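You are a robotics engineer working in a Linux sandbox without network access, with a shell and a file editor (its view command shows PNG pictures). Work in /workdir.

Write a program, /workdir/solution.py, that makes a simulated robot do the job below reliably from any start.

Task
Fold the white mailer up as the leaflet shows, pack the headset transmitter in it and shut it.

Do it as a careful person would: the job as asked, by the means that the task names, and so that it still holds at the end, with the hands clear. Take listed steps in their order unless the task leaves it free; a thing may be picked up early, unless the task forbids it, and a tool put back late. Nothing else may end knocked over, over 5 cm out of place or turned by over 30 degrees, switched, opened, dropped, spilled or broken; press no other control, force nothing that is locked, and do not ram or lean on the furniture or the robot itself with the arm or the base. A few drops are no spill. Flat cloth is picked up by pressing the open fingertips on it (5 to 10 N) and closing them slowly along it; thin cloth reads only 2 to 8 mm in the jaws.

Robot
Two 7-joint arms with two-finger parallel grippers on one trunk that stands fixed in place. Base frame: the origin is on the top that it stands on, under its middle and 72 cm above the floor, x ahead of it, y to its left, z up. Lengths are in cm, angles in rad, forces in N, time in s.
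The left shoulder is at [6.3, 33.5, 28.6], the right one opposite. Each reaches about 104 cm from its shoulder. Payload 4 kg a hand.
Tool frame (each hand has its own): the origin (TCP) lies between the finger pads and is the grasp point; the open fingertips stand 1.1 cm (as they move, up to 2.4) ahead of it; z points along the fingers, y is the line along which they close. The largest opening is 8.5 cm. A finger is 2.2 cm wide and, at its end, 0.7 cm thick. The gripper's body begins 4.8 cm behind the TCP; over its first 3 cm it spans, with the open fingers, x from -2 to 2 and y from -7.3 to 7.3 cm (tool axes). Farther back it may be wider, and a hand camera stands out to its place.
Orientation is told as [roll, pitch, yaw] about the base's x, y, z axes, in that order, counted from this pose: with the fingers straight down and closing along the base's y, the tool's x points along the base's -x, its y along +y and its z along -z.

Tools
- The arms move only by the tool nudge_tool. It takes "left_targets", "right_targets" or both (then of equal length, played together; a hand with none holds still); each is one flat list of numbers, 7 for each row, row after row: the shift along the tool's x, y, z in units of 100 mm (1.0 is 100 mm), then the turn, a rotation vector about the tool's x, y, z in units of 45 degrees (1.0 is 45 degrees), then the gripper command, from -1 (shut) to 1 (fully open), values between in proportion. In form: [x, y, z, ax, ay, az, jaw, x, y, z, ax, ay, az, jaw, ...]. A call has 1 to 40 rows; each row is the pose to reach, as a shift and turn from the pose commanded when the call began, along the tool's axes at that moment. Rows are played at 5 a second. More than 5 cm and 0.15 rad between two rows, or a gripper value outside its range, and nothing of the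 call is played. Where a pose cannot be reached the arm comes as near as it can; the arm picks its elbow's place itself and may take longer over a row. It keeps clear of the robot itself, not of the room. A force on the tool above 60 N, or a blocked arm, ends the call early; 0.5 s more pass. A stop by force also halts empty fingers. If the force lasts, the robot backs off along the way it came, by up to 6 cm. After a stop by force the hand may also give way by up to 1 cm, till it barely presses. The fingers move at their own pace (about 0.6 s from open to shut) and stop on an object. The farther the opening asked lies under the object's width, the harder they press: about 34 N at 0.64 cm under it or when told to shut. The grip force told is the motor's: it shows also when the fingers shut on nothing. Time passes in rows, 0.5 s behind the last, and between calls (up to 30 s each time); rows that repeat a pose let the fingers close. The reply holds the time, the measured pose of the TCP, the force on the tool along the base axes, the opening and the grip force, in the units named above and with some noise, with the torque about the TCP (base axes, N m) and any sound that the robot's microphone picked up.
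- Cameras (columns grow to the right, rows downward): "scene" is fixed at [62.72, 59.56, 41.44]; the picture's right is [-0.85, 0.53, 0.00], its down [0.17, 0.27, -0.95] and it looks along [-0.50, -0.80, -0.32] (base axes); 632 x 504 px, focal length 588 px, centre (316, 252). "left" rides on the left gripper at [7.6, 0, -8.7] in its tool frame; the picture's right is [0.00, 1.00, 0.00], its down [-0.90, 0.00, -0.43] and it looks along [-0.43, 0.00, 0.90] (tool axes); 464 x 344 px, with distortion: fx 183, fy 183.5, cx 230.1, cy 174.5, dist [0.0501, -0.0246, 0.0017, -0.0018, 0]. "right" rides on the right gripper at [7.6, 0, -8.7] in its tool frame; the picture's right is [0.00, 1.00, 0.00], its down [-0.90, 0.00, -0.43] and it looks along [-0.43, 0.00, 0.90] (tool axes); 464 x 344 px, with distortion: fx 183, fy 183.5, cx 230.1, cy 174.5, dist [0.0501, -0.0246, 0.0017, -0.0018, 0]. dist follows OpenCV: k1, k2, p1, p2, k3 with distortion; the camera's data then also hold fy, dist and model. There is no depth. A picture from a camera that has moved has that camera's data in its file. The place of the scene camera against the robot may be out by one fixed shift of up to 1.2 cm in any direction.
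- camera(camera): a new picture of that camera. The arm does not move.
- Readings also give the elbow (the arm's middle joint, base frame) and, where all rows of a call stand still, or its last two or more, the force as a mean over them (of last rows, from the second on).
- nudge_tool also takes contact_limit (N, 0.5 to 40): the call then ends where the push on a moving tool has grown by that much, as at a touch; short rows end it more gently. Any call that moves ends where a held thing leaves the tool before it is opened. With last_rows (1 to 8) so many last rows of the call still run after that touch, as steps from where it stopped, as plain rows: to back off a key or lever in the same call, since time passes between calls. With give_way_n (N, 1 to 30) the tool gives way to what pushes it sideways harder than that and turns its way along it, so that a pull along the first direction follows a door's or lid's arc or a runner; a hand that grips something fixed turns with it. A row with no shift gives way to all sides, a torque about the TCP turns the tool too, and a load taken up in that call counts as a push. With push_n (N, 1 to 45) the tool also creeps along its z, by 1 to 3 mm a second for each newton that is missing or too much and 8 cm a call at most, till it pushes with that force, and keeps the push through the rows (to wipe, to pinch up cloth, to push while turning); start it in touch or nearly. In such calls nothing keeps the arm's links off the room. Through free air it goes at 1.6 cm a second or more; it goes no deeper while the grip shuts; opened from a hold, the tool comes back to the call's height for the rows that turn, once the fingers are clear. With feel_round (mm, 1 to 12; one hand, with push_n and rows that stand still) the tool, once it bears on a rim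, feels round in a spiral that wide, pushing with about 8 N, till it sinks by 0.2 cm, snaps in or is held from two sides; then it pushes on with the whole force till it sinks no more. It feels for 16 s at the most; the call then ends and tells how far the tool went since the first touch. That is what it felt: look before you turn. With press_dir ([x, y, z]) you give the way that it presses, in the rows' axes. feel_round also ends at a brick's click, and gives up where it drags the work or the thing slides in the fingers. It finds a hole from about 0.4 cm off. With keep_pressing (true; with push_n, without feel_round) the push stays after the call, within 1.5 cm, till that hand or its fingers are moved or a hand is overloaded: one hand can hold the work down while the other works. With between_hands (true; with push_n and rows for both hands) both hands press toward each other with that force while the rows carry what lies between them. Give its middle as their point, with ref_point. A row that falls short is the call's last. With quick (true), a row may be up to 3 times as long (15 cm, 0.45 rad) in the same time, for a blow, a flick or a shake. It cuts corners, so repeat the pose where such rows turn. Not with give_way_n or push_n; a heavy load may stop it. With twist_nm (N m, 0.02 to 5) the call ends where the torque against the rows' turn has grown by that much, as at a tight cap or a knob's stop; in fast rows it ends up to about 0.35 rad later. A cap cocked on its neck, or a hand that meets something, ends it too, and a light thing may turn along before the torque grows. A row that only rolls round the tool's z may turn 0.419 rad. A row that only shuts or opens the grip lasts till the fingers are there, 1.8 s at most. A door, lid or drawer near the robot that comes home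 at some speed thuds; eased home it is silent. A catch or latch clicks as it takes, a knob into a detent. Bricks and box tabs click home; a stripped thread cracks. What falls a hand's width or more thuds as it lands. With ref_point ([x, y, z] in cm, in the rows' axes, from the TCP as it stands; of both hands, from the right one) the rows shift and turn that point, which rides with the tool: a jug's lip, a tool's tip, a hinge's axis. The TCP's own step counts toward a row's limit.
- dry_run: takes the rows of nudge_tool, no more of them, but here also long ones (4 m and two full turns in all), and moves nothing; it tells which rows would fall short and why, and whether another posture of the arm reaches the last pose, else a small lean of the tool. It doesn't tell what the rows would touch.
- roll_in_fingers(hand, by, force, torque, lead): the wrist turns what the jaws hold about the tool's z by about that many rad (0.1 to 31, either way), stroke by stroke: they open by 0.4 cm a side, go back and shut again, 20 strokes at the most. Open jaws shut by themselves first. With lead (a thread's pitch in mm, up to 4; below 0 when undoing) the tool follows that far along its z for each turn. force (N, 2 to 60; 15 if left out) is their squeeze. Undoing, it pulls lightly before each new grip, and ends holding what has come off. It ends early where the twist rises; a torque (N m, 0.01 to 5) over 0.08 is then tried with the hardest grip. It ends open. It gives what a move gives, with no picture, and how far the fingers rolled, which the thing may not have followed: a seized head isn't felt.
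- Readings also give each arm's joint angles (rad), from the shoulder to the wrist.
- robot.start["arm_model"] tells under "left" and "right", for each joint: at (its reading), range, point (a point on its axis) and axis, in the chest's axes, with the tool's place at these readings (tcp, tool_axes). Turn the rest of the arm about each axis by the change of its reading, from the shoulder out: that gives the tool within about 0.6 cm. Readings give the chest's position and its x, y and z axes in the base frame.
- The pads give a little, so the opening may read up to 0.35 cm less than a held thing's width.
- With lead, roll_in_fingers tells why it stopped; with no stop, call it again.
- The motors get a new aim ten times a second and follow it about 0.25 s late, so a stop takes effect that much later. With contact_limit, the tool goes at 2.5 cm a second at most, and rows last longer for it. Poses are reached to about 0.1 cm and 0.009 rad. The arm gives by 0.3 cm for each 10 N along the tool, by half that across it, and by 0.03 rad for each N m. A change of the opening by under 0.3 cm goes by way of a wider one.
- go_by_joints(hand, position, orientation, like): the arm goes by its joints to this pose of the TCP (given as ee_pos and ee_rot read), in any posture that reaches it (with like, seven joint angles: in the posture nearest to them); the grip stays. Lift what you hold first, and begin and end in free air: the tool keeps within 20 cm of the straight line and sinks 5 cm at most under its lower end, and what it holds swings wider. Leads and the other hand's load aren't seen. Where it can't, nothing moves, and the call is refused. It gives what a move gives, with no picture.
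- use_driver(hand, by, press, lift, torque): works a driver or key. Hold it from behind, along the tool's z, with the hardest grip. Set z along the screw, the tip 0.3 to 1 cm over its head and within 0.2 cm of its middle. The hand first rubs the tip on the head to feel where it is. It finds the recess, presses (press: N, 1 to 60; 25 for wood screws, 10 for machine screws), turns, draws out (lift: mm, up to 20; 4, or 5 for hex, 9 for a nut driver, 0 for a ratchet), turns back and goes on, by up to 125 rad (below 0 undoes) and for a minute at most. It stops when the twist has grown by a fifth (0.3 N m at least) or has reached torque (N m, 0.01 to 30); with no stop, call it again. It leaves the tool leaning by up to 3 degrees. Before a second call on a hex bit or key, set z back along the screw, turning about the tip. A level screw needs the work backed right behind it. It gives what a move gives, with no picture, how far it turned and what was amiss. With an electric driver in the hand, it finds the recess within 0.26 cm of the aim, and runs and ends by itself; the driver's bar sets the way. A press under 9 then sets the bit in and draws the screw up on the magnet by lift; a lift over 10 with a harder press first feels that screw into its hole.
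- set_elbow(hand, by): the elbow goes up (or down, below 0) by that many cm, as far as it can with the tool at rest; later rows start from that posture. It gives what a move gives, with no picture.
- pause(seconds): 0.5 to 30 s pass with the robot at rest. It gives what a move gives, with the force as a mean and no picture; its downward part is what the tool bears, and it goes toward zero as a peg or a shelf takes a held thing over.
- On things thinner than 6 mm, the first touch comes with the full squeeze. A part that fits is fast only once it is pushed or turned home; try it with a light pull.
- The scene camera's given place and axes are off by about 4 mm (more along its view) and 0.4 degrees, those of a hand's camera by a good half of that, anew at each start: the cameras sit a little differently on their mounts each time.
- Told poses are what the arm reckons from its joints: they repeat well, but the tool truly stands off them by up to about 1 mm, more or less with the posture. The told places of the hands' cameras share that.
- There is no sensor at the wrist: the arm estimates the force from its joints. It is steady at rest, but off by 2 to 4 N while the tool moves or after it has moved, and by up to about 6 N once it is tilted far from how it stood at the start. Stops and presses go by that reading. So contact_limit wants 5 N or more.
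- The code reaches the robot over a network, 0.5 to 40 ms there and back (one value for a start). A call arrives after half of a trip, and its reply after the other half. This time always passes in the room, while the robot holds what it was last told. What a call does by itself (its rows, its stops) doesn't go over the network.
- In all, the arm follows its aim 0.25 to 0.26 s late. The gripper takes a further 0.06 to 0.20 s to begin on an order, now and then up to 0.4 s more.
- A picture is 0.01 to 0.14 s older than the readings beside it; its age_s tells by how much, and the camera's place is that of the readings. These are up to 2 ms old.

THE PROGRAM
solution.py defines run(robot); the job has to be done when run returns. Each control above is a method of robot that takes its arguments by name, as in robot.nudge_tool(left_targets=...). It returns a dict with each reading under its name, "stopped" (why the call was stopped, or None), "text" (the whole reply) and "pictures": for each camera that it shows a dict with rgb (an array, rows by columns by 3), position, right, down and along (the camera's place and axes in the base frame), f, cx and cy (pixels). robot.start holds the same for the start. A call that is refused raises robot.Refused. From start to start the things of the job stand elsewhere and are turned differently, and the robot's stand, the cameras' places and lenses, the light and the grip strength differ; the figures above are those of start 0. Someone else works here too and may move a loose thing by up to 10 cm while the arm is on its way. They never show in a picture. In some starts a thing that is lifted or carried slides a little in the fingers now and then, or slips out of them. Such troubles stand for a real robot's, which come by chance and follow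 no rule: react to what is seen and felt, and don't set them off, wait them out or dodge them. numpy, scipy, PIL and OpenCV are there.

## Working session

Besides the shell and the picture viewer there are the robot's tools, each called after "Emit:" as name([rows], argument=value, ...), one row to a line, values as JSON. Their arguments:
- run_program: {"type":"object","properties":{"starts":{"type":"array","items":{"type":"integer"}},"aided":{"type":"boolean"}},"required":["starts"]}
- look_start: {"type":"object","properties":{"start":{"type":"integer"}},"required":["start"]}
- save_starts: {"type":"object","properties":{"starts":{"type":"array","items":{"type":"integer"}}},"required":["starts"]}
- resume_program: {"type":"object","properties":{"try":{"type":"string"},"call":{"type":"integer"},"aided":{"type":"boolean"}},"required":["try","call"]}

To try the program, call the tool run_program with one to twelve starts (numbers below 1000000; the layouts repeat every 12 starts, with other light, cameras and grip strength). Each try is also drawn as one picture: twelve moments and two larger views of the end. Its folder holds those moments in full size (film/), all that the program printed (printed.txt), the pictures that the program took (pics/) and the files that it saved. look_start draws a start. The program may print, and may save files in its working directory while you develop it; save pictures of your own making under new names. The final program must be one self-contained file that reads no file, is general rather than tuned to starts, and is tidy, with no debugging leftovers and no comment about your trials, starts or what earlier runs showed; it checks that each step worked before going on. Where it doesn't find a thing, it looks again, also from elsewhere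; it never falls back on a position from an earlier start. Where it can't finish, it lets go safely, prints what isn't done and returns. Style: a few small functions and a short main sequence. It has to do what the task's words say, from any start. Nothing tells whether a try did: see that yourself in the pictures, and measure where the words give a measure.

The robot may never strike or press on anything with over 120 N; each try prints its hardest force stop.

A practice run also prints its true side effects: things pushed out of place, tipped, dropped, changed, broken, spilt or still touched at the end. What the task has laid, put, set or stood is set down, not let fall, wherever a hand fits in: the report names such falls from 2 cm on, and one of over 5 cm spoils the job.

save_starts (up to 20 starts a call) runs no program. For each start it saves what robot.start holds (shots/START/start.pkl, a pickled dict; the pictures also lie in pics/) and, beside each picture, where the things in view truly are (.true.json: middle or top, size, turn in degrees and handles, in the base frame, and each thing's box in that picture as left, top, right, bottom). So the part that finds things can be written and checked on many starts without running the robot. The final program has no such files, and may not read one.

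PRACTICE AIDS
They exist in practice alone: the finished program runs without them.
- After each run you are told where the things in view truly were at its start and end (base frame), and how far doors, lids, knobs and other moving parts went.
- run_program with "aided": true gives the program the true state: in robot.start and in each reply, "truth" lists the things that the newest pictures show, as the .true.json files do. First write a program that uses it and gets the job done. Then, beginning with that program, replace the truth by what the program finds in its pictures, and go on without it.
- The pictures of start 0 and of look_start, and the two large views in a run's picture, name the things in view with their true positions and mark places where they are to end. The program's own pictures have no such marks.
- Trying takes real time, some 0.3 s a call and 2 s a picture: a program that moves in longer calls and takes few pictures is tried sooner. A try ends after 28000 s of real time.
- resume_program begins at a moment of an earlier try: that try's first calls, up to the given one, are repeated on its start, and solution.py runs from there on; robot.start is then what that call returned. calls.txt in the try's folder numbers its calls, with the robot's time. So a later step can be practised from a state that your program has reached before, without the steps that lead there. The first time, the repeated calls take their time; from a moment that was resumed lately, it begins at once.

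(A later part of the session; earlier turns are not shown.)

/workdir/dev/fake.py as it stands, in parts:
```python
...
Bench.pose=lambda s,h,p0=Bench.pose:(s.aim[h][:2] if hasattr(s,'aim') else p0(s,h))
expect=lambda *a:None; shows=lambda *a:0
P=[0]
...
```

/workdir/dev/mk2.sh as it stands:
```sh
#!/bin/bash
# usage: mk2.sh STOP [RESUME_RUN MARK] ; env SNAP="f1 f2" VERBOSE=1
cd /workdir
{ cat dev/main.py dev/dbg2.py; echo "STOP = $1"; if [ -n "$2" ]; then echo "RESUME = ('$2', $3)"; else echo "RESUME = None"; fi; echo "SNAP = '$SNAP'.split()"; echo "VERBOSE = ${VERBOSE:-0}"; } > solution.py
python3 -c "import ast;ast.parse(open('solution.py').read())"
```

```bash
cd /workdir && sed -i 's/^expect=lambda \*a:None; shows=lambda \*a:0/expect=lambda *a:None; shows=lambda *a:0; true_up_camera=lambda a:find_mailer(a,BLANK,180)/' dev/fake.py && python3 dev/fake.py 26.7 -0.4 -22.9 37 | tail -32 && dev/mk2.sh 12
```

```text
   swing 11 right [20.2  5.  15.1] [1.2 0.4 0.  2.  0.  0.9 1.9]
11 shut the lid 513
wrist hands mast q7 wall
(1, 'find_mailer:306', 'right') [33.9 16.6 12.4 -0.1 -0.2]
(5, 'fold_ear:453', 'right') [25.5 14.4 13.1  2.6 12.7]
(6, 'fold_ear:454', 'left') [26.5  0.1 24.   2.6 57.3]
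(6, 'fold_ear:457', 'left') [26.5  0.8 25.3  2.6 58.3]
(6, 'roll_flap:502', 'left') [28.1 -0.3 26.5  2.4 57. ]
(6, 'roll_flap:505', 'left') [28.1  1.  27.   2.5 58.4]
(6, 'seat_tabs:512', 'left') [28.   1.1 27.   2.5 58.4]
(6, 'seat_tabs:514', 'left') [28.   1.1 27.   2.5 58.4]
(6, 'seat_tabs:515', 'left') [27.8  1.1 26.7  2.5 58.4]
(6, 'seat_tabs:518', 'left') [27.8  1.1 26.8  2.5 58.4]
(6, 'seat_tabs:519', 'left') [28.   1.1 27.   2.5 58.4]
(6, 'seat_tabs:523', 'left') [28.7  1.3 26.7  2.4 58.2]
(8, 'fold_wing:586', 'left') [25.8 12.5 15.4  2.3 47.6]
(8, 'fold_wing:587', 'left') [25.7 12.5 15.4  2.4 47.7]
(8, 'fold_wing:593', 'left') [25.7 12.4 15.4  2.3 47.7]
(9, 'crease_tuck:617', 'left') [32.3  1.4 15.2  2.2 46.9]
(10, 'pick_up:719', 'right') [25.2 37.1 11.   2.1 21.3]
(10, 'pick_up:720', 'right') [25.2 39.8 11.8  2.1 21.3]
(10, 'pick_up:722', 'right') [25.3 39.8 11.8  2.1 21.3]
(10, 'pack:750', 'right') [25.2 40.  11.8  2.5 21.3]
(10, 'set_down:728', 'right') [26.  22.9 11.4  2.5 21.6]
(11, 'close_lid:641', 'left') [28.9  1.5 14.3  2.2 45.7]
(11, 'close_lid:643', 'left') [28.4  0.1 15.   2.2 45.7]
(11, 'close_lid:645', 'left') [27.7  1.1 20.3  2.3 45.7]
(11, 'close_lid:646', 'left') [29.4  1.4 20.6  2.2 45.9]
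(11, 'close_lid:649', 'left') [26.6  0.3 19.4  2.2 45.9]
(11, 'close_lid:651', 'left') [26.7  0.4 19.5  2.3 45.9]
(11, 'close_lid:652', 'left') [28.2  0.4 20.2  2.3 45.9]
(11, 'shut:661', 'right') [31.5 25.7 12.6 -0.1 29. ]
```

Emit:
run_program(starts=[24,25,26,27,28,29,30,31,32,33,34,35], aided=true)

```text
start 24: the program ran to its end; ended at 539 s after 274 calls; force stops 0; side effects: none; picture: runs/033_start24/film.png
truly, at the start (base frame, cm): white mailer middle [21.2, -1.5, 0.2], turned 98.0 degrees; headset transmitter middle [23.2, -35.9, 1.2], turned 133.0 degrees; white mailer inside top [20.9, -1.5, 0.3], turned 98.0 degrees; white mailer left front ear middle [30.3, -10.6, 0.2], turned to -0.0 degrees (shut 90.0, open 0.0); white mailer front wall middle [28.9, -0.4, 0.2], turned to 0.0 degrees (shut 90.0, open 0.0); white mailer left inner wall middle [23.6, -17.9, 0.2], turned to 0.0 degrees (shut 90.0, open 0.0); white mailer left wall top middle [23.2, -15.1, 0.2], turned to 0.0 degrees (shut 90.0, open 0.0); white mailer right front ear middle [27.4, 9.8, 0.2], turned to -0.0 degrees (shut 90.0, open 0.0); white mailer left outer wall middle [22.8, -12.3, 0.2], turned to -0.0 degrees (shut 90.0, open 0.0)
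truly, at the end (base frame, cm): white mailer middle [24.1, 5.1, 0.2], turned 91.0 degrees; white mailer lid middle [24.1, 5.1, 5.0], turned to 91.1 degrees (shut 90.0, open 0.0); white mailer back wall middle [18.9, 5.0, 2.7], turned to 91.5 degrees (shut 90.0, open 0.0); white mailer left wall top middle [24.2, -2.9, 5.3], turned to 90.0 degrees (shut 90.0, open 0.0); white mailer right wall top middle [24.0, 13.2, 5.2], turned to 92.5 degrees (shut 90.0, open 0.0); white mailer left lid wing middle [24.2, -2.1, 3.2], turned to 89.3 degrees (shut 90.0, open 0.0); white mailer right lid wing middle [24.0, 12.3, 3.2], turned to 89.6 degrees (shut 90.0, open 0.0); white mailer left inner wall middle [24.2, -2.5, 2.8], turned to 89.3 degrees (shut 90.0, open 0.0); white mailer right inner wall middle [24.0, 12.8, 2.7], turned to 86.7 degrees (shut 90.0, open 0.0); white mailer tuck flap middle [29.1, 5.2, 2.6], turned to 88.4 degrees (shut 90.0, open 0.0); white mailer front wall middle [29.4, 5.2, 2.7], turned to 88.9 degrees (shut 90.0, open 0.0); white mailer left outer wall middle [24.3, -3.2, 2.7], turned to 89.4 degrees (shut 90.0, open 0.0); white mailer right outer wall middle [24.0, 13.5, 2.7], turned to 89.5 degrees (shut 90.0, open 0.0); white mailer left front ear middle [27.3, -2.8, 2.6], turned to 89.4 degrees (shut 90.0, open 0.0); leaflet middle [-19.9, -2.2, 13.3], turned 85.0 degrees
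truly, parts that move: white mailer left front ear turns from 90 (shut) to 0 (open) degrees: -0 at the start, -52.8 to 161.3 on the way, 89.4 at the end; white mailer front wall turns from 90 (shut) to 0 (open) degrees: 0 at the start, 0 to 152.9 on the way, 88.9 at the end; white mailer left inner wall turns from 90 (shut) to 0 (open) degrees: 0 at the start, 0 to 110.3 on the way, 89.3 at the end; white mailer left wall top turns from 90 (shut) to 0 (open) degrees: 0 at the start, 0 to 99.3 on the way, 90 at the end; white mailer right front ear turns from 90 (shut) to 0 (open) degrees: -0 at the start, -52.8 to 168.8 on the way, 89.4 at the end; white mailer left outer wall turns from 90 (shut) to 0 (open) degrees: -0 at the start, -0 to 90.6 on the way, 89.4 at the end; white mailer right inner wall turns from 90 (shut) to 0 (open) degrees: 0 at the start, 0 to 109.7 on the way, 86.7 at the end; white mailer right wall top turns from 90 (shut) to 0 (open) degrees: 0 at the start, -0.6 to 99.1 on the way, 92.5 at the end

start 25: the program ran to its end; ended at 537 s after 272 calls; force stops 0; side effects: none; picture: runs/033_start25/film.png
truly, at the start (base frame, cm): white mailer middle [17.0, 0.8, 0.2], turned 96.0 degrees; headset transmitter middle [17.5, -33.5, 1.2], turned -142.0 degrees; white mailer inside top [16.6, 0.7, 0.3], turned 96.0 degrees; white mailer left inner wall middle [18.8, -15.7, 0.2], turned to 0.0 degrees (shut 90.0, open 0.0); white mailer left wall top middle [18.5, -12.9, 0.2], turned to 0.0 degrees (shut 90.0, open 0.0); white mailer left front ear middle [25.7, -8.6, 0.2], turned to -0.0 degrees (shut 90.0, open 0.0); white mailer left outer wall middle [18.2, -10.0, 0.2], turned to -0.0 degrees (shut 90.0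, open 0.0); white mailer left back ear middle [10.5, -10.3, 0.2], turned to 0.0 degrees (shut 90.0, open 0.0); white mailer front wall middle [24.7, 1.7, 0.2], turned to 0.0 degrees (shut 90.0, open 0.0)
truly, at the end (base frame, cm): white mailer lid middle [24.2, 5.1, 5.0], turned to 91.1 degrees (shut 90.0, open 0.0); white mailer back wall middle [19.0, 5.1, 2.7], turned to 91.5 degrees (shut 90.0, open 0.0); white mailer left wall top middle [24.2, -2.9, 5.3], turned to 90.0 degrees (shut 90.0, open 0.0); white mailer right wall top middle [24.2, 13.1, 5.2], turned to 92.5 degrees (shut 90.0, open 0.0); white mailer left lid wing middle [24.2, -2.1, 3.2], turned to 89.2 degrees (shut 90.0, open 0.0); white mailer right lid wing middle [24.2, 12.4, 3.2], turned to 89.0 degrees (shut 90.0, open 0.0); white mailer left inner wall middle [24.2, -2.5, 2.8], turned to 89.2 degrees (shut 90.0, open 0.0); white mailer right inner wall middle [24.2, 12.8, 2.7], turned to 86.7 degrees (shut 90.0, open 0.0); white mailer front wall middle [29.5, 5.1, 2.7], turned to 89.0 degrees (shut 90.0, open 0.0); white mailer left outer wall middle [24.2, -3.2, 2.7], turned to 89.4 degrees (shut 90.0, open 0.0); white mailer right outer wall middle [24.2, 13.5, 2.7], turned to 89.5 degrees (shut 90.0, open 0.0)
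truly, parts that move: white mailer left inner wall turns from 90 (shut) to 0 (open) degrees: 0 at the start, 0 to 109.1 on the way, 89.2 at the end; white mailer left wall top turns from 90 (shut) to 0 (open) degrees: 0 at the start, 0 to 99.3 on the way, 90 at the end; white mailer left front ear turns from 90 (shut) to 0 (open) degrees: -0 at the start, -52.1 to 162 on the way, 89.4 at the end; white mailer left outer wall turns from 90 (shut) to 0 (open) degrees: -0 at the start, -0 to 90.6 on the way, 89.4 at the end; white mailer left back ear turns from 90 (shut) to 0 (open) degrees: 0 at the start, -45.9 to 162.7 on the way, 89.4 at the end; white mailer front wall turns from 90 (shut) to 0 (open) degrees: 0 at the start, 0 to 152.7 on the way, 89 at the end; white mailer right front ear turns from 90 (shut) to 0 (open) degrees: -0 at the start, -52.1 to 168.2 on the way, 89.4 at the end; white mailer right inner wall turns from 90 (shut) to 0 (open) degrees: 0 at the start, 0 to 109 on the way, 86.7 at the end

start 26: the program ran to its end; ended at 495 s after 264 calls; force stops 0; side effects: none; picture: runs/033_start26/film.png
truly, at the start (base frame, cm): white mailer middle [14.5, -3.6, 0.2], turned 67.0 degrees; headset transmitter middle [17.6, -33.8, 1.2], turned -89.0 degrees; white mailer inside top [14.2, -3.5, 0.3], turned 67.0 degrees; white mailer right front ear middle [25.6, 2.9, 0.2], turned to -0.0 degrees (shut 90.0, open 0.0); white mailer front wall middle [21.7, -6.6, 0.2], turned to 0.0 degrees (shut 90.0, open 0.0); white mailer right outer wall middle [18.7, 6.4, 0.2], turned to -0.0 degrees (shut 90.0, open 0.0); white mailer right wall top middle [19.8, 9.1, 0.2], turned to 0.0 degrees (shut 90.0, open 0.0);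 white mailer right inner wall middle [20.9, 11.7, 0.2], turned to 0.0 degrees (shut 90.0, open 0.0); white mailer left front ear middle [17.7, -16.1, 0.2], turned to -0.0 degrees (shut 90.0, open 0.0); white mailer right back ear middle [11.4, 8.8, 0.2], turned to 0.0 degrees (shut 90.0, open 0.0); white mailer left outer wall middle [10.4, -13.7, 0.2], turned to -0.0 degrees (shut 90.0, open 0.0); white mailer back wall middle [7.3, -0.6, 0.2], turned to -0.0 degrees (shut 90.0, open 0.0); white mailer left wall top middle [9.2, -16.4, 0.2], turned to 0.0 degrees (shut 90.0, open 0.0); white mailer left inner wall middle [8.2, -19.0, 0.2], turned to 0.0 degrees (shut 90.0, open 0.0); white mailer left back ear middle [3.5, -10.2, 0.2], turned to 0.0 degrees (shut 90.0, open 0.0); white mailer right lid wing middle [3.7, 10.7, 0.2], turned to 0.0 degrees (shut 90.0, open 0.0)
truly, at the end (base frame, cm): white mailer middle [24.5, 5.2, 0.2], turned 90.0 degrees; headset transmitter middle [17.6, -33.8, 1.2], turned -89.0 degrees; white mailer inside top [24.1, 5.2, 0.3], turned 90.0 degrees; white mailer left lid wing middle [18.7, -2.0, 10.7], turned to 89.7 degrees (shut 90.0, open 0.0); white mailer right front ear middle [27.6, 13.2, 2.6], turned to 89.4 degrees (shut 90.0, open 0.0); white mailer right wall top middle [24.6, 13.2, 5.2], turned to 93.3 degrees (shut 90.0, open 0.0); white mailer right outer wall middle [24.6, 13.5, 2.7], turned to 89.4 degrees (shut 90.0, open 0.0); white mailer right inner wall middle [24.6, 12.8, 2.7], turned to 85.9 degrees (shut 90.0, open 0.0); white mailer left wall top middle [24.5, -2.9, 5.3], turned to 89.1 degrees (shut 90.0, open 0.0); white mailer right lid wing middle [18.7, 12.4, 10.7], turned to 89.3 degrees (shut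 90.0, open 0.0); white mailer left outer wall middle [24.5, -3.2, 2.7], turned to 89.4 degrees (shut 90.0, open 0.0); white mailer left inner wall middle [24.5, -2.5, 2.8], turned to 90.1 degrees (shut 90.0, open 0.0); white mailer tuck flap middle [16.4, 5.2, 16.3], turned to 60.9 degrees (shut 90.0, open 0.0); white mailer left front ear middle [27.5, -2.9, 2.6], turned to 89.4 degrees (shut 90.0, open 0.0); white mailer front wall middle [29.8, 5.1, 2.7], turned to 89.5 degrees (shut 90.0, open 0.0); white mailer lid middle [17.1, 5.2, 9.9], turned to -21.2 degrees (shut 90.0, open 0.0)
truly, parts that move: white mailer right front ear turns from 90 (shut) to 0 (open) degrees: -0 at the start, -49 to 172 on the way, 89.4 at the end; white mailer front wall turns from 90 (shut) to 0 (open) degrees: 0 at the start, 0 to 151.8 on the way, 89.5 at the end; white mailer right outer wall turns from 90 (shut) to 0 (open) degrees: -0 at the start, -0 to 90.6 on the way, 89.4 at the end; white mailer right wall top turns from 90 (shut) to 0 (open) degrees: 0 at the start, -0.6 to 99 on the way, 93.3 at the end; white mailer right inner wall turns from 90 (shut) to 0 (open) degrees: 0 at the start, 0 to 109.6 on the way, 85.9 at the end; white mailer left front ear turns from 90 (shut) to 0 (open) degrees: -0 at the start, -49 to 164.8 on the way, 89.4 at the end; white mailer right back ear turns from 90 (shut) to 0 (open) degrees: 0 at the start, -44 to 162.4 on the way, 89.4 at the end; white mailer left outer wall turns from 90 (shut) to 0 (open) degrees: -0 at the start, -0 to 90.6 on the way, 89.4 at the end
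Could not pack the transmitter: the transmitter is no longer there
Could not pack the transmitter: the transmitter is no longer there
Could not pack the transmitter: the transmitter is no longer there
GAVE UP

start 27: the program ran to its end; ended at 539 s after 277 calls; force stops 0; side effects: none; picture: runs/033_start27/film.png
truly, at the start (base frame, cm): white mailer middle [16.2, -5.4, 0.2], turned 100.0 degrees; headset transmitter middle [20.7, -36.7, 1.2], turned -54.0 degrees; white mailer inside top [15.8, -5.5, 0.3], turned 100.0 degrees; white mailer left inner wall middle [19.0, -21.8, 0.2], turned to 0.0 degrees (shut 90.0, open 0.0); white mailer left wall top middle [18.6, -19.0, 0.2], turned to 0.0 degrees (shut 90.0, open 0.0); white mailer left front ear middle [25.5, -14.2, 0.2], turned to -0.0 degrees (shut 90.0, open 0.0); white mailer front wall middle [23.8, -4.1, 0.2], turned to 0.0 degrees (shut 90.0, open 0.0); white mailer left outer wall middle [18.1, -16.1, 0.2], turned to -0.0 degrees (shut 90.0, open 0.0); white mailer left back ear middle [10.4, -16.8, 0.2], turned to 0.0 degrees (shut 90.0, open 0.0); white mailer right front ear middle [22.0, 6.0, 0.2], turned to -0.0 degrees (shut 90.0, open 0.0)
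truly, at the end (base frame, cm): white mailer middle [24.4, 5.1, 0.2], turned 91.0 degrees; headset transmitter middle [24.8, 5.3, 1.5], turned 90.0 degrees; white mailer inside top [24.0, 5.0, 0.3], turned 91.0 degrees; white mailer lid middle [24.3, 5.1, 5.0], turned to 91.1 degrees (shut 90.0, open 0.0); white mailer back wall middle [19.2, 5.0, 2.7], turned to 91.5 degrees (shut 90.0, open 0.0); white mailer left wall top middle [24.5, -3.0, 5.3], turned to 90.0 degrees (shut 90.0, open 0.0); white mailer right wall top middle [24.3, 13.1, 5.2], turned to 92.6 degrees (shut 90.0, open 0.0); white mailer left lid wing middle [24.4, -2.2, 3.2], turned to 88.7 degrees (shut 90.0, open 0.0); white mailer right lid wing middle [24.3, 12.3, 3.2], turned to 88.9 degrees (shut 90.0, open 0.0); white mailer left inner wall middle [24.4, -2.6, 2.8], turned to 89.2 degrees (shut 90.0, open 0.0); white mailer right inner wall middle [24.3, 12.7, 2.7], turned to 86.6 degrees (shut 90.0, open 0.0); white mailer front wall middle [29.7, 5.1, 2.7], turned to 88.9 degrees (shut 90.0, open 0.0); white mailer left outer wall middle [24.5, -3.3, 2.7], turned to 89.4 degrees (shut 90.0, open 0.0); white mailer right outer wall middle [24.3, 13.4, 2.7], turned to 89.5 degrees (shut 90.0, open 0.0); white mailer left front ear middle [27.5, -2.9, 2.6], turned to 89.7 degrees (shut 90.0, open 0.0); white mailer right front ear middle [27.3, 13.1, 2.6], turned to 89.4 degrees (shut 90.0, open 0.0)
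truly, parts that move: white mailer left inner wall turns from 90 (shut) to 0 (open) degrees: 0 at the start, 0 to 109.4 on the way, 89.2 at the end; white mailer left wall top turns from 90 (shut) to 0 (open) degrees: 0 at the start, 0 to 99.4 on the way, 90 at the end; white mailer left front ear turns from 90 (shut) to 0 (open) degrees: -0 at the start, -47.7 to 163.3 on the way, 89.7 at the end; white mailer front wall turns from 90 (shut) to 0 (open) degrees: 0 at the start, 0 to 151.5 on the way, 88.9 at the end; white mailer left outer wall turns from 90 (shut) to 0 (open) degrees: -0 at the start, -0 to 90.5 on the way, 89.4 at the end; white mailer left back ear turns from 90 (shut) to 0 (open) degrees: 0 at the start, -41.9 to 160.8 on the way, 89.4 at the end; white mailer right front ear turns from 90 (shut) to 0 (open) degrees: -0 at the start, -47.7 to 167.3 on the way, 89.4 at the end; white mailer right inner wall turns from 90 (shut) to 0 (open) degrees: 0 at the start, 0 to 108.8 on the way, 86.6 at the end

start 28: the program ran to its end; ended at 536 s after 281 calls; force stops 0; side effects: none; picture: runs/033_start28/film.png
truly, at the start (base frame, cm): white mailer middle [19.5, -6.4, 0.2], turned 114.0 degrees; headset transmitter middle [21.3, -31.1, 1.2], turned 177.0 degrees; white mailer inside top [19.1, -6.5, 0.3], turned 114.0 degrees; white mailer left front ear middle [30.7, -12.6, 0.2], turned to -0.0 degrees (shut 90.0, open 0.0); white mailer front wall middle [26.5, -3.2, 0.2], turned to 0.0 degrees (shut 90.0, open 0.0); white mailer left outer wall middle [23.9, -16.3, 0.2], turned to -0.0 degrees (shut 90.0, open 0.0); white mailer right front ear middle [22.2, 6.1, 0.2], turned to -0.0 degrees (shut 90.0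, open 0.0); white mailer left wall top middle [25.1, -18.9, 0.2], turned to 0.0 degrees (shut 90.0, open 0.0); white mailer left inner wall middle [26.3, -21.5, 0.2], turned to 0.0 degrees (shut 90.0, open 0.0); white mailer right outer wall middle [15.0, 3.6, 0.2], turned to -0.0 degrees (shut 90.0, open 0.0); white mailer left back ear middle [16.7, -18.9, 0.2], turned to 0.0 degrees (shut 90.0, open 0.0); white mailer back wall middle [12.3, -9.6, 0.2], turned to -0.0 degrees (shut 90.0, open 0.0); white mailer right wall top middle [13.8, 6.2, 0.2], turned to 0.0 degrees (shut 90.0, open 0.0); white mailer right inner wall middle [12.6, 8.8, 0.2], turned to 0.0 degrees (shut 90.0, open 0.0); white mailer right back ear middle [8.3, -0.2, 0.2], turned to 0.0 degrees (shut 90.0, open 0.0); white mailer left lid wing middle [9.0, -21.0, 0.2], turned to 0.0 degrees (shut 90.0, open 0.0)
truly, at the end (base frame, cm): white mailer middle [24.4, 5.1, 0.2], turned 90.0 degrees; headset transmitter middle [24.9, 5.1, 1.5], turned -90.0 degrees; white mailer inside top [24.0, 5.1, 0.3], turned 90.0 degrees; white mailer lid middle [24.4, 5.1, 5.0], turned to 91.1 degrees (shut 90.0, open 0.0); white mailer back wall middle [19.2, 5.1, 2.7], turned to 91.5 degrees (shut 90.0, open 0.0); white mailer right wall top middle [24.4, 13.1, 5.2], turned to 92.4 degrees (shut 90.0, open 0.0); white mailer left wall top middle [24.4, -2.9, 5.3], turned to 90.5 degrees (shut 90.0, open 0.0); white mailer right lid wing middle [24.4, 12.4, 3.2], turned to 88.7 degrees (shut 90.0, open 0.0); white mailer left lid wing middle [24.4, -2.1, 3.2], turned to 89.0 degrees (shut 90.0, open 0.0); white mailer right inner wall middle [24.4, 12.8, 2.7], turned to 86.8 degrees (shut 90.0, open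 0.0); white mailer left inner wall middle [24.4, -2.5, 2.7], turned to 88.7 degrees (shut 90.0, open 0.0); white mailer front wall middle [29.7, 5.1, 2.7], turned to 88.9 degrees (shut 90.0, open 0.0); white mailer left back ear middle [21.5, -2.9, 2.5], turned to 89.5 degrees (shut 90.0, open 0.0); white mailer right outer wall middle [24.4, 13.5, 2.7], turned to 89.5 degrees (shut 90.0, open 0.0); white mailer left outer wall middle [24.4, -3.2, 2.7], turned to 89.5 degrees (shut 90.0, open 0.0); white mailer right front ear middle [27.4, 13.1, 2.6], turned to 89.4 degrees (shut 90.0, open 0.0)
truly, parts that move: white mailer left front ear turns from 90 (shut) to 0 (open) degrees: -0 at the start, -48.5 to 165.4 on the way, 89.7 at the end; white mailer front wall turns from 90 (shut) to 0 (open) degrees: 0 at the start, 0 to 151.7 on the way, 88.9 at the end; white mailer left outer wall turns from 90 (shut) to 0 (open) degrees: -0 at the start, -0.1 to 90.6 on the way, 89.5 at the end; white mailer right front ear turns from 90 (shut) to 0 (open) degrees: -0 at the start, -48.5 to 169.5 on the way, 89.4 at the end; white mailer left wall top turns from 90 (shut) to 0 (open) degrees: 0 at the start, 0 to 98.8 on the way, 90.5 at the end; white mailer left inner wall turns from 90 (shut) to 0 (open) degrees: 0 at the start, 0 to 110.6 on the way, 88.7 at the end; white mailer right outer wall turns from 90 (shut) to 0 (open) degrees: -0 at the start, -0 to 90.6 on the way, 89.5 at the end; white mailer left back ear turns from 90 (shut) to 0 (open) degrees: 0 at the start, -45.3 to 159.3 on the way, 89.5 at the end

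start 29: the program ran to its end; ended at 540 s after 280 calls; force stops 0; side effects: none; picture: runs/033_start29/film.png
truly, at the start (base frame, cm): white mailer middle [17.4, -9.5, 0.2], turned 95.0 degrees; headset transmitter middle [16.7, -32.1, 1.2], turned -180.0 degrees; white mailer inside top [17.0, -9.5, 0.3], turned 95.0 degrees; white mailer left inner wall middle [19.0, -26.0, 0.2], turned to 0.0 degrees (shut 90.0, open 0.0); white mailer left wall top middle [18.7, -23.2, 0.2], turned to 0.0 degrees (shut 90.0, open 0.0); white mailer left front ear middle [26.0, -19.0, 0.2], turned to -0.0 degrees (shut 90.0, open 0.0); white mailer left outer wall middle [18.4, -20.4, 0.2], turned to -0.0 degrees (shut 90.0, open 0.0); white mailer left back ear middle [10.8, -20.5, 0.2], turned to 0.0 degrees (shut 90.0, open 0.0); white mailer front wall middle [25.1, -8.8, 0.2], turned to 0.0 degrees (shut 90.0, open 0.0); white mailer right front ear middle [24.1, 1.4, 0.2], turned to -0.0 degrees (shut 90.0, open 0.0); white mailer left lid wing middle [2.8, -20.0, 0.2], turned to 0.0 degrees (shut 90.0, open 0.0)
truly, at the end (base frame, cm): white mailer lid middle [24.4, 5.1, 5.0], turned to 91.1 degrees (shut 90.0, open 0.0); white mailer back wall middle [19.2, 5.1, 2.7], turned to 91.5 degrees (shut 90.0, open 0.0); white mailer left wall top middle [24.4, -3.0, 5.3], turned to 90.1 degrees (shut 90.0, open 0.0); white mailer right wall top middle [24.5, 13.1, 5.2], turned to 92.3 degrees (shut 90.0, open 0.0); white mailer left lid wing middle [24.4, -2.2, 3.2], turned to 88.7 degrees (shut 90.0, open 0.0); white mailer right lid wing middle [24.5, 12.3, 3.2], turned to 89.0 degrees (shut 90.0, open 0.0); white mailer left inner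 wall middle [24.4, -2.6, 2.8], turned to 89.1 degrees (shut 90.0, open 0.0); white mailer right inner wall middle [24.5, 12.7, 2.7], turned to 86.9 degrees (shut 90.0, open 0.0); white mailer front wall middle [29.7, 5.0, 2.7], turned to 88.9 degrees (shut 90.0, open 0.0); white mailer left outer wall middle [24.4, -3.3, 2.7], turned to 89.4 degrees (shut 90.0, open 0.0); white mailer right outer wall middle [24.5, 13.4, 2.7], turned to 89.5 degrees (shut 90.0, open 0.0); cap electrode middle [16.8, 41.8, 1.8], turned 90.0 degrees; cap electrode middle [16.8, 46.2, 1.8], turned 90.0 degrees; cap electrode middle [12.0, 41.8, 1.8], turned 90.0 degrees; cap electrode middle [12.0, 46.2, 1.8], turned 90.0 degrees; cap electrode middle [7.2, 41.8, 1.8], turned 90.0 degrees
truly, parts that move: white mailer left inner wall turns from 90 (shut) to 0 (open) degrees: 0 at the start, 0 to 110.4 on the way, 89.1 at the end; white mailer left wall top turns from 90 (shut) to 0 (open) degrees: 0 at the start, 0 to 99.2 on the way, 90.1 at the end; white mailer left front ear turns from 90 (shut) to 0 (open) degrees: -0 at the start, -49.1 to 167.3 on the way, 89.4 at the end; white mailer left outer wall turns from 90 (shut) to 0 (open) degrees: -0 at the start, -0 to 90.5 on the way, 89.4 at the end; white mailer left back ear turns from 90 (shut) to 0 (open) degrees: 0 at the start, -54.8 to 154.9 on the way, 89.4 at the end; white mailer front wall turns from 90 (shut) to 0 (open) degrees: 0 at the start, 0 to 151.9 on the way, 88.9 at the end; white mailer right front ear turns from 90 (shut) to 0 (open) degrees: -0 at the start, -49.1 to 168.7 on the way, 89.4 at the end; white mailer left lid wing turns from 90 (shut) to 0 (open) degrees: 0 at the start, 0 to 152.5 on the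 way, 88.7 at the end

start 30: the program ran to its end; ended at 549 s after 285 calls; force stops 0; side effects: none; picture: runs/033_start30/film.png
truly, at the start (base frame, cm): white mailer middle [13.2, 0.2, 0.2], turned 85.0 degrees; headset transmitter middle [17.8, -25.1, 1.2], turned 36.0 degrees; white mailer inside top [12.8, 0.2, 0.3], turned 85.0 degrees; white mailer left inner wall middle [11.7, -16.3, 0.2], turned to 0.0 degrees (shut 90.0, open 0.0); white mailer left front ear middle [19.9, -10.7, 0.2], turned to -0.0 degrees (shut 90.0, open 0.0); white mailer left wall top middle [12.0, -13.5, 0.2], turned to 0.0 degrees (shut 90.0, open 0.0); white mailer left outer wall middle [12.2, -10.6, 0.2], turned to -0.0 degrees (shut 90.0, open 0.0); white mailer left back ear middle [4.6, -9.3, 0.2], turned to 0.0 degrees (shut 90.0, open 0.0); white mailer front wall middle [21.0, -0.5, 0.2], turned to 0.0 degrees (shut 90.0, open 0.0); white mailer left lid wing middle [-3.1, -7.3, 0.2], turned to 0.0 degrees (shut 90.0, open 0.0); white mailer back wall middle [5.4, 0.9, 0.2], turned to -0.0 degrees (shut 90.0, open 0.0)
truly, at the end (base frame, cm): white mailer lid middle [24.5, 5.5, 5.0], turned to 91.4 degrees (shut 90.0, open 0.0); white mailer back wall middle [19.3, 5.4, 2.7], turned to 91.2 degrees (shut 90.0, open 0.0); white mailer left wall top middle [24.8, -2.5, 5.3], turned to 87.3 degrees (shut 90.0, open 0.0); white mailer right wall top middle [24.3, 13.5, 5.2], turned to 92.6 degrees (shut 90.0, open 0.0); white mailer left lid wing middle [24.7, -1.7, 3.2], turned to 88.8 degrees (shut 90.0, open 0.0); white mailer right lid wing middle [24.3, 12.7, 3.2], turned to 89.1 degrees (shut 90.0, open 0.0); white mailer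 left inner wall middle [24.7, -2.1, 2.8], turned to 91.9 degrees (shut 90.0, open 0.0); white mailer tuck flap middle [29.5, 5.7, 2.6], turned to 88.1 degrees (shut 90.0, open 0.0); white mailer right inner wall middle [24.3, 13.1, 2.7], turned to 86.6 degrees (shut 90.0, open 0.0); white mailer front wall middle [29.8, 5.7, 2.7], turned to 89.2 degrees (shut 90.0, open 0.0); white mailer left outer wall middle [24.8, -2.8, 2.7], turned to 89.4 degrees (shut 90.0, open 0.0); white mailer right outer wall middle [24.3, 13.9, 2.7], turned to 89.5 degrees (shut 90.0, open 0.0); leaflet middle [-22.8, -1.3, 13.3], turned 100.0 degrees
truly, parts that move: white mailer left inner wall turns from 90 (shut) to 0 (open) degrees: 0 at the start, 0 to 111 on the way, 91.9 at the end; white mailer left front ear turns from 90 (shut) to 0 (open) degrees: -0 at the start, -50.7 to 162.5 on the way, 89.4 at the end; white mailer left wall top turns from 90 (shut) to 0 (open) degrees: 0 at the start, 0 to 99 on the way, 87.3 at the end; white mailer left outer wall turns from 90 (shut) to 0 (open) degrees: -0 at the start, -0 to 90.6 on the way, 89.4 at the end; white mailer left back ear turns from 90 (shut) to 0 (open) degrees: 0 at the start, -45.6 to 161.3 on the way, 89.4 at the end; white mailer front wall turns from 90 (shut) to 0 (open) degrees: 0 at the start, 0 to 152.3 on the way, 89.2 at the end; white mailer left lid wing turns from 90 (shut) to 0 (open) degrees: 0 at the start, 0 to 152.9 on the way, 88.8 at the end; white mailer back wall turns from 90 (shut) to 0 (open) degrees: -0 at the start, -0 to 152.9 on the way, 91.2 at the end

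start 31: the program ran to its end; ended at 533 s after 273 calls; force stops 0; side effects: none; picture: runs/033_start31/film.png
truly, at the start (base frame, cm): white mailer middle [16.4, -8.0, 0.2], turned 83.0 degrees; headset transmitter middle [-0.4, -22.9, 1.2], turned 37.0 degrees; white mailer inside top [16.0, -7.9, 0.3], turned 83.0 degrees; white mailer front wall middle [24.2, -8.9, 0.2], turned to 0.0 degrees (shut 90.0, open 0.0); white mailer right front ear middle [25.3, 1.3, 0.2], turned to -0.0 degrees (shut 90.0, open 0.0); white mailer left front ear middle [22.9, -19.1, 0.2], turned to -0.0 degrees (shut 90.0, open 0.0); white mailer right outer wall middle [17.7, 2.9, 0.2], turned to -0.0 degrees (shut 90.0, open 0.0); white mailer right wall top middle [18.0, 5.7, 0.2], turned to 0.0 degrees (shut 90.0, open 0.0); white mailer right inner wall middle [18.4, 8.5, 0.2], turned to 0.0 degrees (shut 90.0, open 0.0); white mailer left inner wall middle [14.5, -24.5, 0.2], turned to 0.0 degrees (shut 90.0, open 0.0); white mailer left outer wall middle [15.2, -18.8, 0.2], turned to -0.0 degrees (shut 90.0, open 0.0); white mailer left wall top middle [14.8, -21.7, 0.2], turned to 0.0 degrees (shut 90.0, open 0.0); white mailer back wall middle [8.7, -7.1, 0.2], turned to -0.0 degrees (shut 90.0, open 0.0); white mailer right back ear middle [10.0, 3.1, 0.2], turned to 0.0 degrees (shut 90.0, open 0.0); white mailer left back ear middle [7.6, -17.3, 0.2], turned to 0.0 degrees (shut 90.0, open 0.0); white mailer lid middle [1.1, -6.2, 0.2], turned to -0.0 degrees (shut 90.0, open 0.0)
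truly, at the end (base frame, cm): white mailer middle [23.3, 5.2, 0.2], turned 90.0 degrees; white mailer inside top [22.9, 5.2, 0.3], turned 90.0 degrees; white mailer lid middle [23.3, 5.2, 5.0], turned to 91.1 degrees (shut 90.0, open 0.0); white mailer back wall middle [18.1, 5.1, 2.7], turned to 91.5 degrees (shut 90.0, open 0.0); white mailer right wall top middle [23.2, 13.2, 5.2], turned to 92.7 degrees (shut 90.0, open 0.0); white mailer left wall top middle [23.4, -2.9, 5.3], turned to 88.6 degrees (shut 90.0, open 0.0); white mailer right lid wing middle [23.2, 12.4, 3.2], turned to 89.9 degrees (shut 90.0, open 0.0); white mailer left lid wing middle [23.3, -2.1, 3.2], turned to 88.7 degrees (shut 90.0, open 0.0); white mailer left inner wall middle [23.3, -2.5, 2.8], turned to 90.6 degrees (shut 90.0, open 0.0); white mailer right inner wall middle [23.2, 12.8, 2.7], turned to 86.5 degrees (shut 90.0, open 0.0); white mailer front wall middle [28.6, 5.2, 2.7], turned to 88.9 degrees (shut 90.0, open 0.0); white mailer right outer wall middle [23.2, 13.5, 2.7], turned to 89.5 degrees (shut 90.0, open 0.0); white mailer left outer wall middle [23.4, -3.2, 2.7], turned to 89.4 degrees (shut 90.0, open 0.0); white mailer right front ear middle [26.3, 13.2, 2.6], turned to 89.4 degrees (shut 90.0, open 0.0); white mailer left front ear middle [26.4, -2.8, 2.6], turned to 89.4 degrees (shut 90.0, open 0.0); cap electrode middle [11.8, 46.8, 1.8], turned 90.0 degrees
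truly, parts that move: white mailer front wall turns from 90 (shut) to 0 (open) degrees: 0 at the start, 0 to 152.9 on the way, 88.9 at the end; white mailer right front ear turns from 90 (shut) to 0 (open) degrees: -0 at the start, -52.9 to 167.7 on the way, 89.4 at the end; white mailer left front ear turns from 90 (shut) to 0 (open) degrees: -0 at the start, -52.9 to 162.3 on the way, 89.4 at the end; white mailer right outer wall turns from 90 (shut) to 0 (open) degrees: -0 at the start, -0.1 to 90.7 on the way, 89.5 at the end; white mailer right wall top turns from 90 (shut) to 0 (open) degrees: 0 at the start, -0.7 to 98.9 on the way, 92.7 at the end; white mailer right inner wall turns from 90 (shut) to 0 (open) degrees: 0 at the start, 0 to 109.6 on the way, 86.5 at the end; white mailer left inner wall turns from 90 (shut) to 0 (open) degrees: 0 at the start, 0 to 109.8 on the way, 90.6 at the end; white mailer left outer wall turns from 90 (shut) to 0 (open) degrees: -0 at the start, -0 to 90.6 on the way, 89.4 at the end

start 32: the program ran to its end; ended at 495 s after 259 calls; force stops 0; side effects: none; picture: runs/033_start32/film.png
truly, at the start (base frame, cm): white mailer middle [18.9, 6.0, 0.2], turned 76.0 degrees; headset transmitter middle [16.9, -28.5, 1.2], turned -76.0 degrees; white mailer inside top [18.5, 6.1, 0.3], turned 76.0 degrees; white mailer right front ear middle [28.9, 14.1, 0.2], turned to -0.0 degrees (shut 90.0, open 0.0); white mailer front wall middle [26.4, 4.1, 0.2], turned to 0.0 degrees (shut 90.0, open 0.0); white mailer right wall top middle [22.3, 19.4, 0.2], turned to 0.0 degrees (shut 90.0, open 0.0); white mailer right outer wall middle [21.6, 16.6, 0.2], turned to -0.0 degrees (shut 90.0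, open 0.0); white mailer right inner wall middle [23.0, 22.1, 0.2], turned to 0.0 degrees (shut 90.0, open 0.0); white mailer left front ear middle [23.8, -5.8, 0.2], turned to -0.0 degrees (shut 90.0, open 0.0); white mailer right back ear middle [14.0, 17.9, 0.2], turned to 0.0 degrees (shut 90.0, open 0.0); white mailer left outer wall middle [16.2, -4.6, 0.2], turned to -0.0 degrees (shut 90.0, open 0.0); white mailer back wall middle [11.3, 7.9, 0.2], turned to -0.0 degrees (shut 90.0, open 0.0); white mailer left wall top middle [15.5, -7.3, 0.2], turned to 0.0 degrees (shut 90.0, open 0.0); white mailer left inner wall middle [14.8, -10.1, 0.2], turned to 0.0 degrees (shut 90.0, open 0.0)
truly, at the end (base frame, cm): white mailer middle [24.2, 5.1, 0.2], turned 90.0 degrees; headset transmitter middle [16.9, -28.5, 1.2], turned -76.0 degrees; white mailer inside top [23.8, 5.1, 0.3], turned 90.0 degrees; white mailer left lid wing middle [17.8, -2.1, 10.7], turned to 89.6 degrees (shut 90.0, open 0.0); white mailer left wall top middle [24.1, -3.0, 5.3], turned to 90.5 degrees (shut 90.0, open 0.0); white mailer tuck flap middle [15.2, 5.1, 16.2], turned to 60.6 degrees (shut 90.0, open 0.0); white mailer left outer wall middle [24.1, -3.3, 2.7], turned to 89.4 degrees (shut 90.0, open 0.0); white mailer left inner wall middle [24.1, -2.6, 2.7], turned to 88.7 degrees (shut 90.0, open 0.0); white mailer right front ear middle [27.2, 13.1, 2.6], turned to 89.4 degrees (shut 90.0, open 0.0); white mailer right wall top middle [24.2, 13.1, 5.2], turned to 93.4 degrees (shut 90.0, open 0.0); white mailer left front ear middle [27.1, -3.0, 2.6], turned to 89.4 degrees (shut 90.0, open 0.0); white mailer lid middle [16.2, 5.1, 9.8], turned to -20.5 degrees (shut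 90.0, open 0.0); white mailer right outer wall middle [24.2, 13.4, 2.7], turned to 89.4 degrees (shut 90.0, open 0.0); white mailer right inner wall middle [24.2, 12.7, 2.7], turned to 85.8 degrees (shut 90.0, open 0.0); white mailer right lid wing middle [17.8, 12.3, 10.7], turned to 88.2 degrees (shut 90.0, open 0.0); cap electrode middle [16.8, 46.8, 1.8], turned 90.0 degrees
truly, parts that move: white mailer right front ear turns from 90 (shut) to 0 (open) degrees: -0 at the start, -51.3 to 170.3 on the way, 89.4 at the end; white mailer front wall turns from 90 (shut) to 0 (open) degrees: 0 at the start, 0 to 152.5 on the way, 90.1 at the end; white mailer right wall top turns from 90 (shut) to 0 (open) degrees: 0 at the start, -0.7 to 99 on the way, 93.4 at the end; white mailer right outer wall turns from 90 (shut) to 0 (open) degrees: -0 at the start, -0 to 90.7 on the way, 89.4 at the end; white mailer right inner wall turns from 90 (shut) to 0 (open) degrees: 0 at the start, 0 to 109.2 on the way, 85.8 at the end; white mailer left front ear turns from 90 (shut) to 0 (open) degrees: -0 at the start, -51.3 to 162.8 on the way, 89.4 at the end; white mailer right back ear turns from 90 (shut) to 0 (open) degrees: 0 at the start, -39.5 to 163.7 on the way, 89.4 at the end; white mailer left outer wall turns from 90 (shut) to 0 (open) degrees: -0 at the start, -0 to 90.6 on the way, 89.4 at the end
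Could not pack the transmitter: the transmitter is no longer there
Could not pack the transmitter: the transmitter is no longer there
Could not pack the transmitter: the transmitter is no longer there
GAVE UP

start 33: the program ran to its end; ended at 506 s after 267 calls; force stops 0; side effects: none; picture: runs/033_start33/film.png
truly, at the start (base frame, cm): white mailer middle [21.0, -10.4, 0.2], turned 100.0 degrees; headset transmitter middle [17.7, -35.4, 1.2], turned -111.0 degrees; white mailer inside top [20.6, -10.5, 0.3], turned 100.0 degrees; white mailer left inner wall middle [24.0, -26.7, 0.2], turned to 0.0 degrees (shut 90.0, open 0.0); white mailer left wall top middle [23.5, -24.0, 0.2], turned to 0.0 degrees (shut 90.0, open 0.0); white mailer left outer wall middle [23.0, -21.1, 0.2], turned to -0.0 degrees (shut 90.0, open 0.0); white mailer left back ear middle [15.3, -21.9, 0.2], turned to 0.0 degrees (shut 90.0, open 0.0); white mailer left front ear middle [30.4, -19.1, 0.2], turned to -0.0 degrees (shut 90.0, open 0.0); white mailer left lid wing middle [7.4, -22.1, 0.2], turned to 0.0 degrees (shut 90.0, open 0.0); white mailer back wall middle [13.3, -11.8, 0.2], turned to -0.0 degrees (shut 90.0, open 0.0); white mailer front wall middle [28.7, -9.0, 0.2], turned to 0.0 degrees (shut 90.0, open 0.0); white mailer right front ear middle [26.7, 1.1, 0.2], turned to -0.0 degrees (shut 90.0, open 0.0); white mailer lid middle [5.8, -13.2, 0.2], turned to -0.0 degrees (shut 90.0, open 0.0); white mailer tuck flap middle [-1.3, -14.5, 0.2], turned to -0.0 degrees (shut 90.0, open 0.0); white mailer right outer wall middle [19.1, 0.3, 0.2], turned to -0.0 degrees (shut 90.0, open 0.0)
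truly, at the end (base frame, cm): headset transmitter middle [17.7, -35.4, 1.2], turned -111.0 degrees; white mailer right outer wall middle [24.2, 13.5, 2.7], turned to 89.4 degrees (shut 90.0, open 0.0); white mailer front wall middle [29.6, 5.1, 2.7], turned to 87.1 degrees (shut 90.0, open 0.0); white mailer left front ear middle [27.2, -2.9, 2.7], turned to 89.4 degrees (shut 90.0, open 0.0)
truly, parts that move: white mailer left inner wall turns from 90 (shut) to 0 (open) degrees: 0 at the start, 0 to 110 on the way, 89.1 at the end; white mailer left wall top turns from 90 (shut) to 0 (open) degrees: 0 at the start, 0 to 99 on the way, 90.1 at the end; white mailer left outer wall turns from 90 (shut) to 0 (open) degrees: -0 at the start, -0 to 90.6 on the way, 89.4 at the end; white mailer left back ear turns from 90 (shut) to 0 (open) degrees: 0 at the start, -48.1 to 161.9 on the way, 89.4 at the end; white mailer left front ear turns from 90 (shut) to 0 (open) degrees: -0 at the start, -38.5 to 164.7 on the way, 89.4 at the end; white mailer left lid wing turns from 90 (shut) to 0 (open) degrees: 0 at the start, 0 to 152.2 on the way, 87.4 at the end; white mailer back wall turns from 90 (shut) to 0 (open) degrees: -0 at the start, -0 to 153.5 on the way, 85.9 at the end; white mailer front wall turns from 90 (shut) to 0 (open) degrees: 0 at the start, 0 to 149.3 on the way, 87.1 at the end
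Could not pack the transmitter: the transmitter is no longer there
Could not pack the transmitter: the transmitter is no longer there
Could not pack the transmitter: the transmitter is no longer there
GAVE UP

start 34: the program ran to its end; ended at 532 s after 274 calls; force stops 0; side effects: none; picture: runs/033_start34/film.png
truly, at the start (base frame, cm): white mailer middle [16.1, -0.3, 0.2], turned 84.0 degrees; headset transmitter middle [26.2, -27.1, 1.2], turned 91.0 degrees; white mailer inside top [15.7, -0.3, 0.3], turned 84.0 degrees; white mailer front wall middle [23.8, -1.1, 0.2], turned to 0.0 degrees (shut 90.0, open 0.0); white mailer right front ear middle [24.8, 9.1, 0.2], turned to -0.0 degrees (shut 90.0, open 0.0); white mailer left front ear middle [22.7, -11.3, 0.2], turned to -0.0 degrees (shut 90.0, open 0.0)
truly, at the end (base frame, cm): white mailer lid middle [24.7, 5.2, 5.0], turned to 91.1 degrees (shut 90.0, open 0.0); white mailer back wall middle [19.5, 5.1, 2.7], turned to 91.5 degrees (shut 90.0, open 0.0); white mailer left wall top middle [24.7, -2.9, 5.3], turned to 90.5 degrees (shut 90.0, open 0.0); white mailer right wall top middle [24.7, 13.2, 5.2], turned to 92.4 degrees (shut 90.0, open 0.0); white mailer left lid wing middle [24.7, -2.1, 3.2], turned to 88.7 degrees (shut 90.0, open 0.0); white mailer right lid wing middle [24.7, 12.3, 3.2], turned to 90.3 degrees (shut 90.0, open 0.0); white mailer left inner wall middle [24.7, -2.5, 2.7], turned to 88.7 degrees (shut 90.0, open 0.0); white mailer tuck flap middle [29.7, 5.2, 2.6], turned to 88.4 degrees (shut 90.0, open 0.0); white mailer right inner wall middle [24.7, 12.8, 2.7], turned to 86.8 degrees (shut 90.0, open 0.0); white mailer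 front wall middle [30.0, 5.2, 2.7], turned to 88.9 degrees (shut 90.0, open 0.0); white mailer left outer wall middle [24.7, -3.2, 2.7], turned to 89.5 degrees (shut 90.0, open 0.0); white mailer right outer wall middle [24.7, 13.5, 2.7], turned to 89.5 degrees (shut 90.0, open 0.0); cap electrode middle [16.8, 41.8, 1.8], turned 90.0 degrees
truly, parts that move: white mailer front wall turns from 90 (shut) to 0 (open) degrees: 0 at the start, 0 to 151.4 on the way, 88.9 at the end; white mailer right front ear turns from 90 (shut) to 0 (open) degrees: -0 at the start, -47.3 to 170.4 on the way, 89.4 at the end; white mailer left front ear turns from 90 (shut) to 0 (open) degrees: -0 at the start, -47.3 to 165.8 on the way, 89.4 at the end; white mailer right inner wall turns from 90 (shut) to 0 (open) degrees: 0 at the start, 0 to 110.6 on the way, 86.8 at the end; white mailer right wall top turns from 90 (shut) to 0 (open) degrees: 0 at the start, -0.5 to 98.8 on the way, 92.4 at the end; white mailer right outer wall turns from 90 (shut) to 0 (open) degrees: -0 at the start, -0 to 90.7 on the way, 89.5 at the end; white mailer right back ear turns from 90 (shut) to 0 (open) degrees: 0 at the start, -36.5 to 164.4 on the way, 89.4 at the end; white mailer back wall turns from 90 (shut) to 0 (open) degrees: -0 at the start, -0 to 150.5 on the way, 91.5 at the end

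start 35: the program ran to its end; ended at 538 s after 282 calls; force stops 0; side effects: none; picture: runs/033_start35/film.png
truly, at the start (base frame, cm): white mailer middle [18.1, -4.2, 0.2], turned 117.0 degrees; headset transmitter middle [16.3, -29.8, 1.2], turned 178.0 degrees; white mailer inside top [17.7, -4.4, 0.3], turned 117.0 degrees; white mailer left inner wall middle [25.7, -19.0, 0.2], turned to 0.0 degrees (shut 90.0, open 0.0); white mailer left wall top middle [24.4, -16.5, 0.2], turned to 0.0 degrees (shut 90.0, open 0.0); white mailer left back ear middle [15.9, -16.8, 0.2], turned to 0.0 degrees (shut 90.0, open 0.0); white mailer left outer wall middle [23.1, -13.9, 0.2], turned to -0.0 degrees (shut 90.0, open 0.0); white mailer left lid wing middle [8.4, -19.3, 0.2], turned to 0.0 degrees (shut 90.0, open 0.0); white mailer left front ear middle [29.6, -9.8, 0.2], turned to -0.0 degrees (shut 90.0, open 0.0); white mailer back wall middle [11.1, -7.7, 0.2], turned to -0.0 degrees (shut 90.0, open 0.0); white mailer lid middle [4.3, -11.2, 0.2], turned to -0.0 degrees (shut 90.0, open 0.0); white mailer front wall middle [25.0, -0.6, 0.2], turned to 0.0 degrees (shut 90.0, open 0.0); white mailer tuck flap middle [-2.1, -14.5, 0.2], turned to -0.0 degrees (shut 90.0, open 0.0)
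truly, at the end (base frame, cm): white mailer inside top [23.7, 5.2, 0.3], turned 92.0 degrees; white mailer lid middle [24.1, 5.2, 5.0], turned to 91.1 degrees (shut 90.0, open 0.0); white mailer back wall middle [19.0, 5.1, 2.7], turned to 91.5 degrees (shut 90.0, open 0.0); white mailer left wall top middle [24.4, -2.8, 5.3], turned to 90.9 degrees (shut 90.0, open 0.0); white mailer right wall top middle [23.9, 13.3, 5.2], turned to 93.9 degrees (shut 90.0, open 0.0); white mailer left lid wing middle [24.3, -2.0, 3.2], turned to 88.7 degrees (shut 90.0, open 0.0); white mailer right lid wing middle [23.9, 12.5, 3.2], turned to 89.1 degrees (shut 90.0, open 0.0); white mailer left inner wall middle [24.3, -2.4, 2.7], turned to 88.3 degrees (shut 90.0, open 0.0); white mailer right inner wall middle [23.9, 12.9, 2.7], turned to 85.3 degrees (shut 90.0, open 0.0); white mailer tuck flap middle [29.1, 5.4, 2.6], turned to 88.4 degrees (shut 90.0, open 0.0); white mailer front wall middle [29.4, 5.4, 2.7], turned to 89.0 degrees (shut 90.0, open 0.0); white mailer left outer wall middle [24.4, -3.1, 2.7], turned to 89.4 degrees (shut 90.0, open 0.0); white mailer right outer wall middle [23.9, 13.6, 2.7], turned to 89.5 degrees (shut 90.0, open 0.0); white mailer left front ear middle [27.4, -2.7, 2.6], turned to 89.5 degrees (shut 90.0, open 0.0); cap electrode middle [16.8, 41.8, 1.8], turned 90.0 degrees; cap electrode middle [12.0, 41.8, 1.8], turned 90.0 degrees
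truly, parts that move: white mailer left inner wall turns from 90 (shut) to 0 (open) degrees: 0 at the start, 0 to 110.7 on the way, 88.3 at the end; white mailer left wall top turns from 90 (shut) to 0 (open) degrees: 0 at the start, 0 to 99.3 on the way, 90.9 at the end; white mailer left back ear turns from 90 (shut) to 0 (open) degrees: 0 at the start, -38.7 to 163.3 on the way, 89.4 at the end; white mailer left outer wall turns from 90 (shut) to 0 (open) degrees: -0 at the start, -0 to 90.6 on the way, 89.4 at the end; white mailer left lid wing turns from 90 (shut) to 0 (open) degrees: 0 at the start, 0 to 153 on the way, 88.7 at the end; white mailer left front ear turns from 90 (shut) to 0 (open) degrees: -0 at the start, -48.9 to 163.3 on the way, 89.5 at the end; white mailer back wall turns from 90 (shut) to 0 (open) degrees: -0 at the start, -0 to 151.1 on the way, 91.5 at the end; white mailer lid turns from 90 (shut) to 0 (open) degrees: -0 at the start, -42.6 to 91.2 on the way, 91.1 at the end
```

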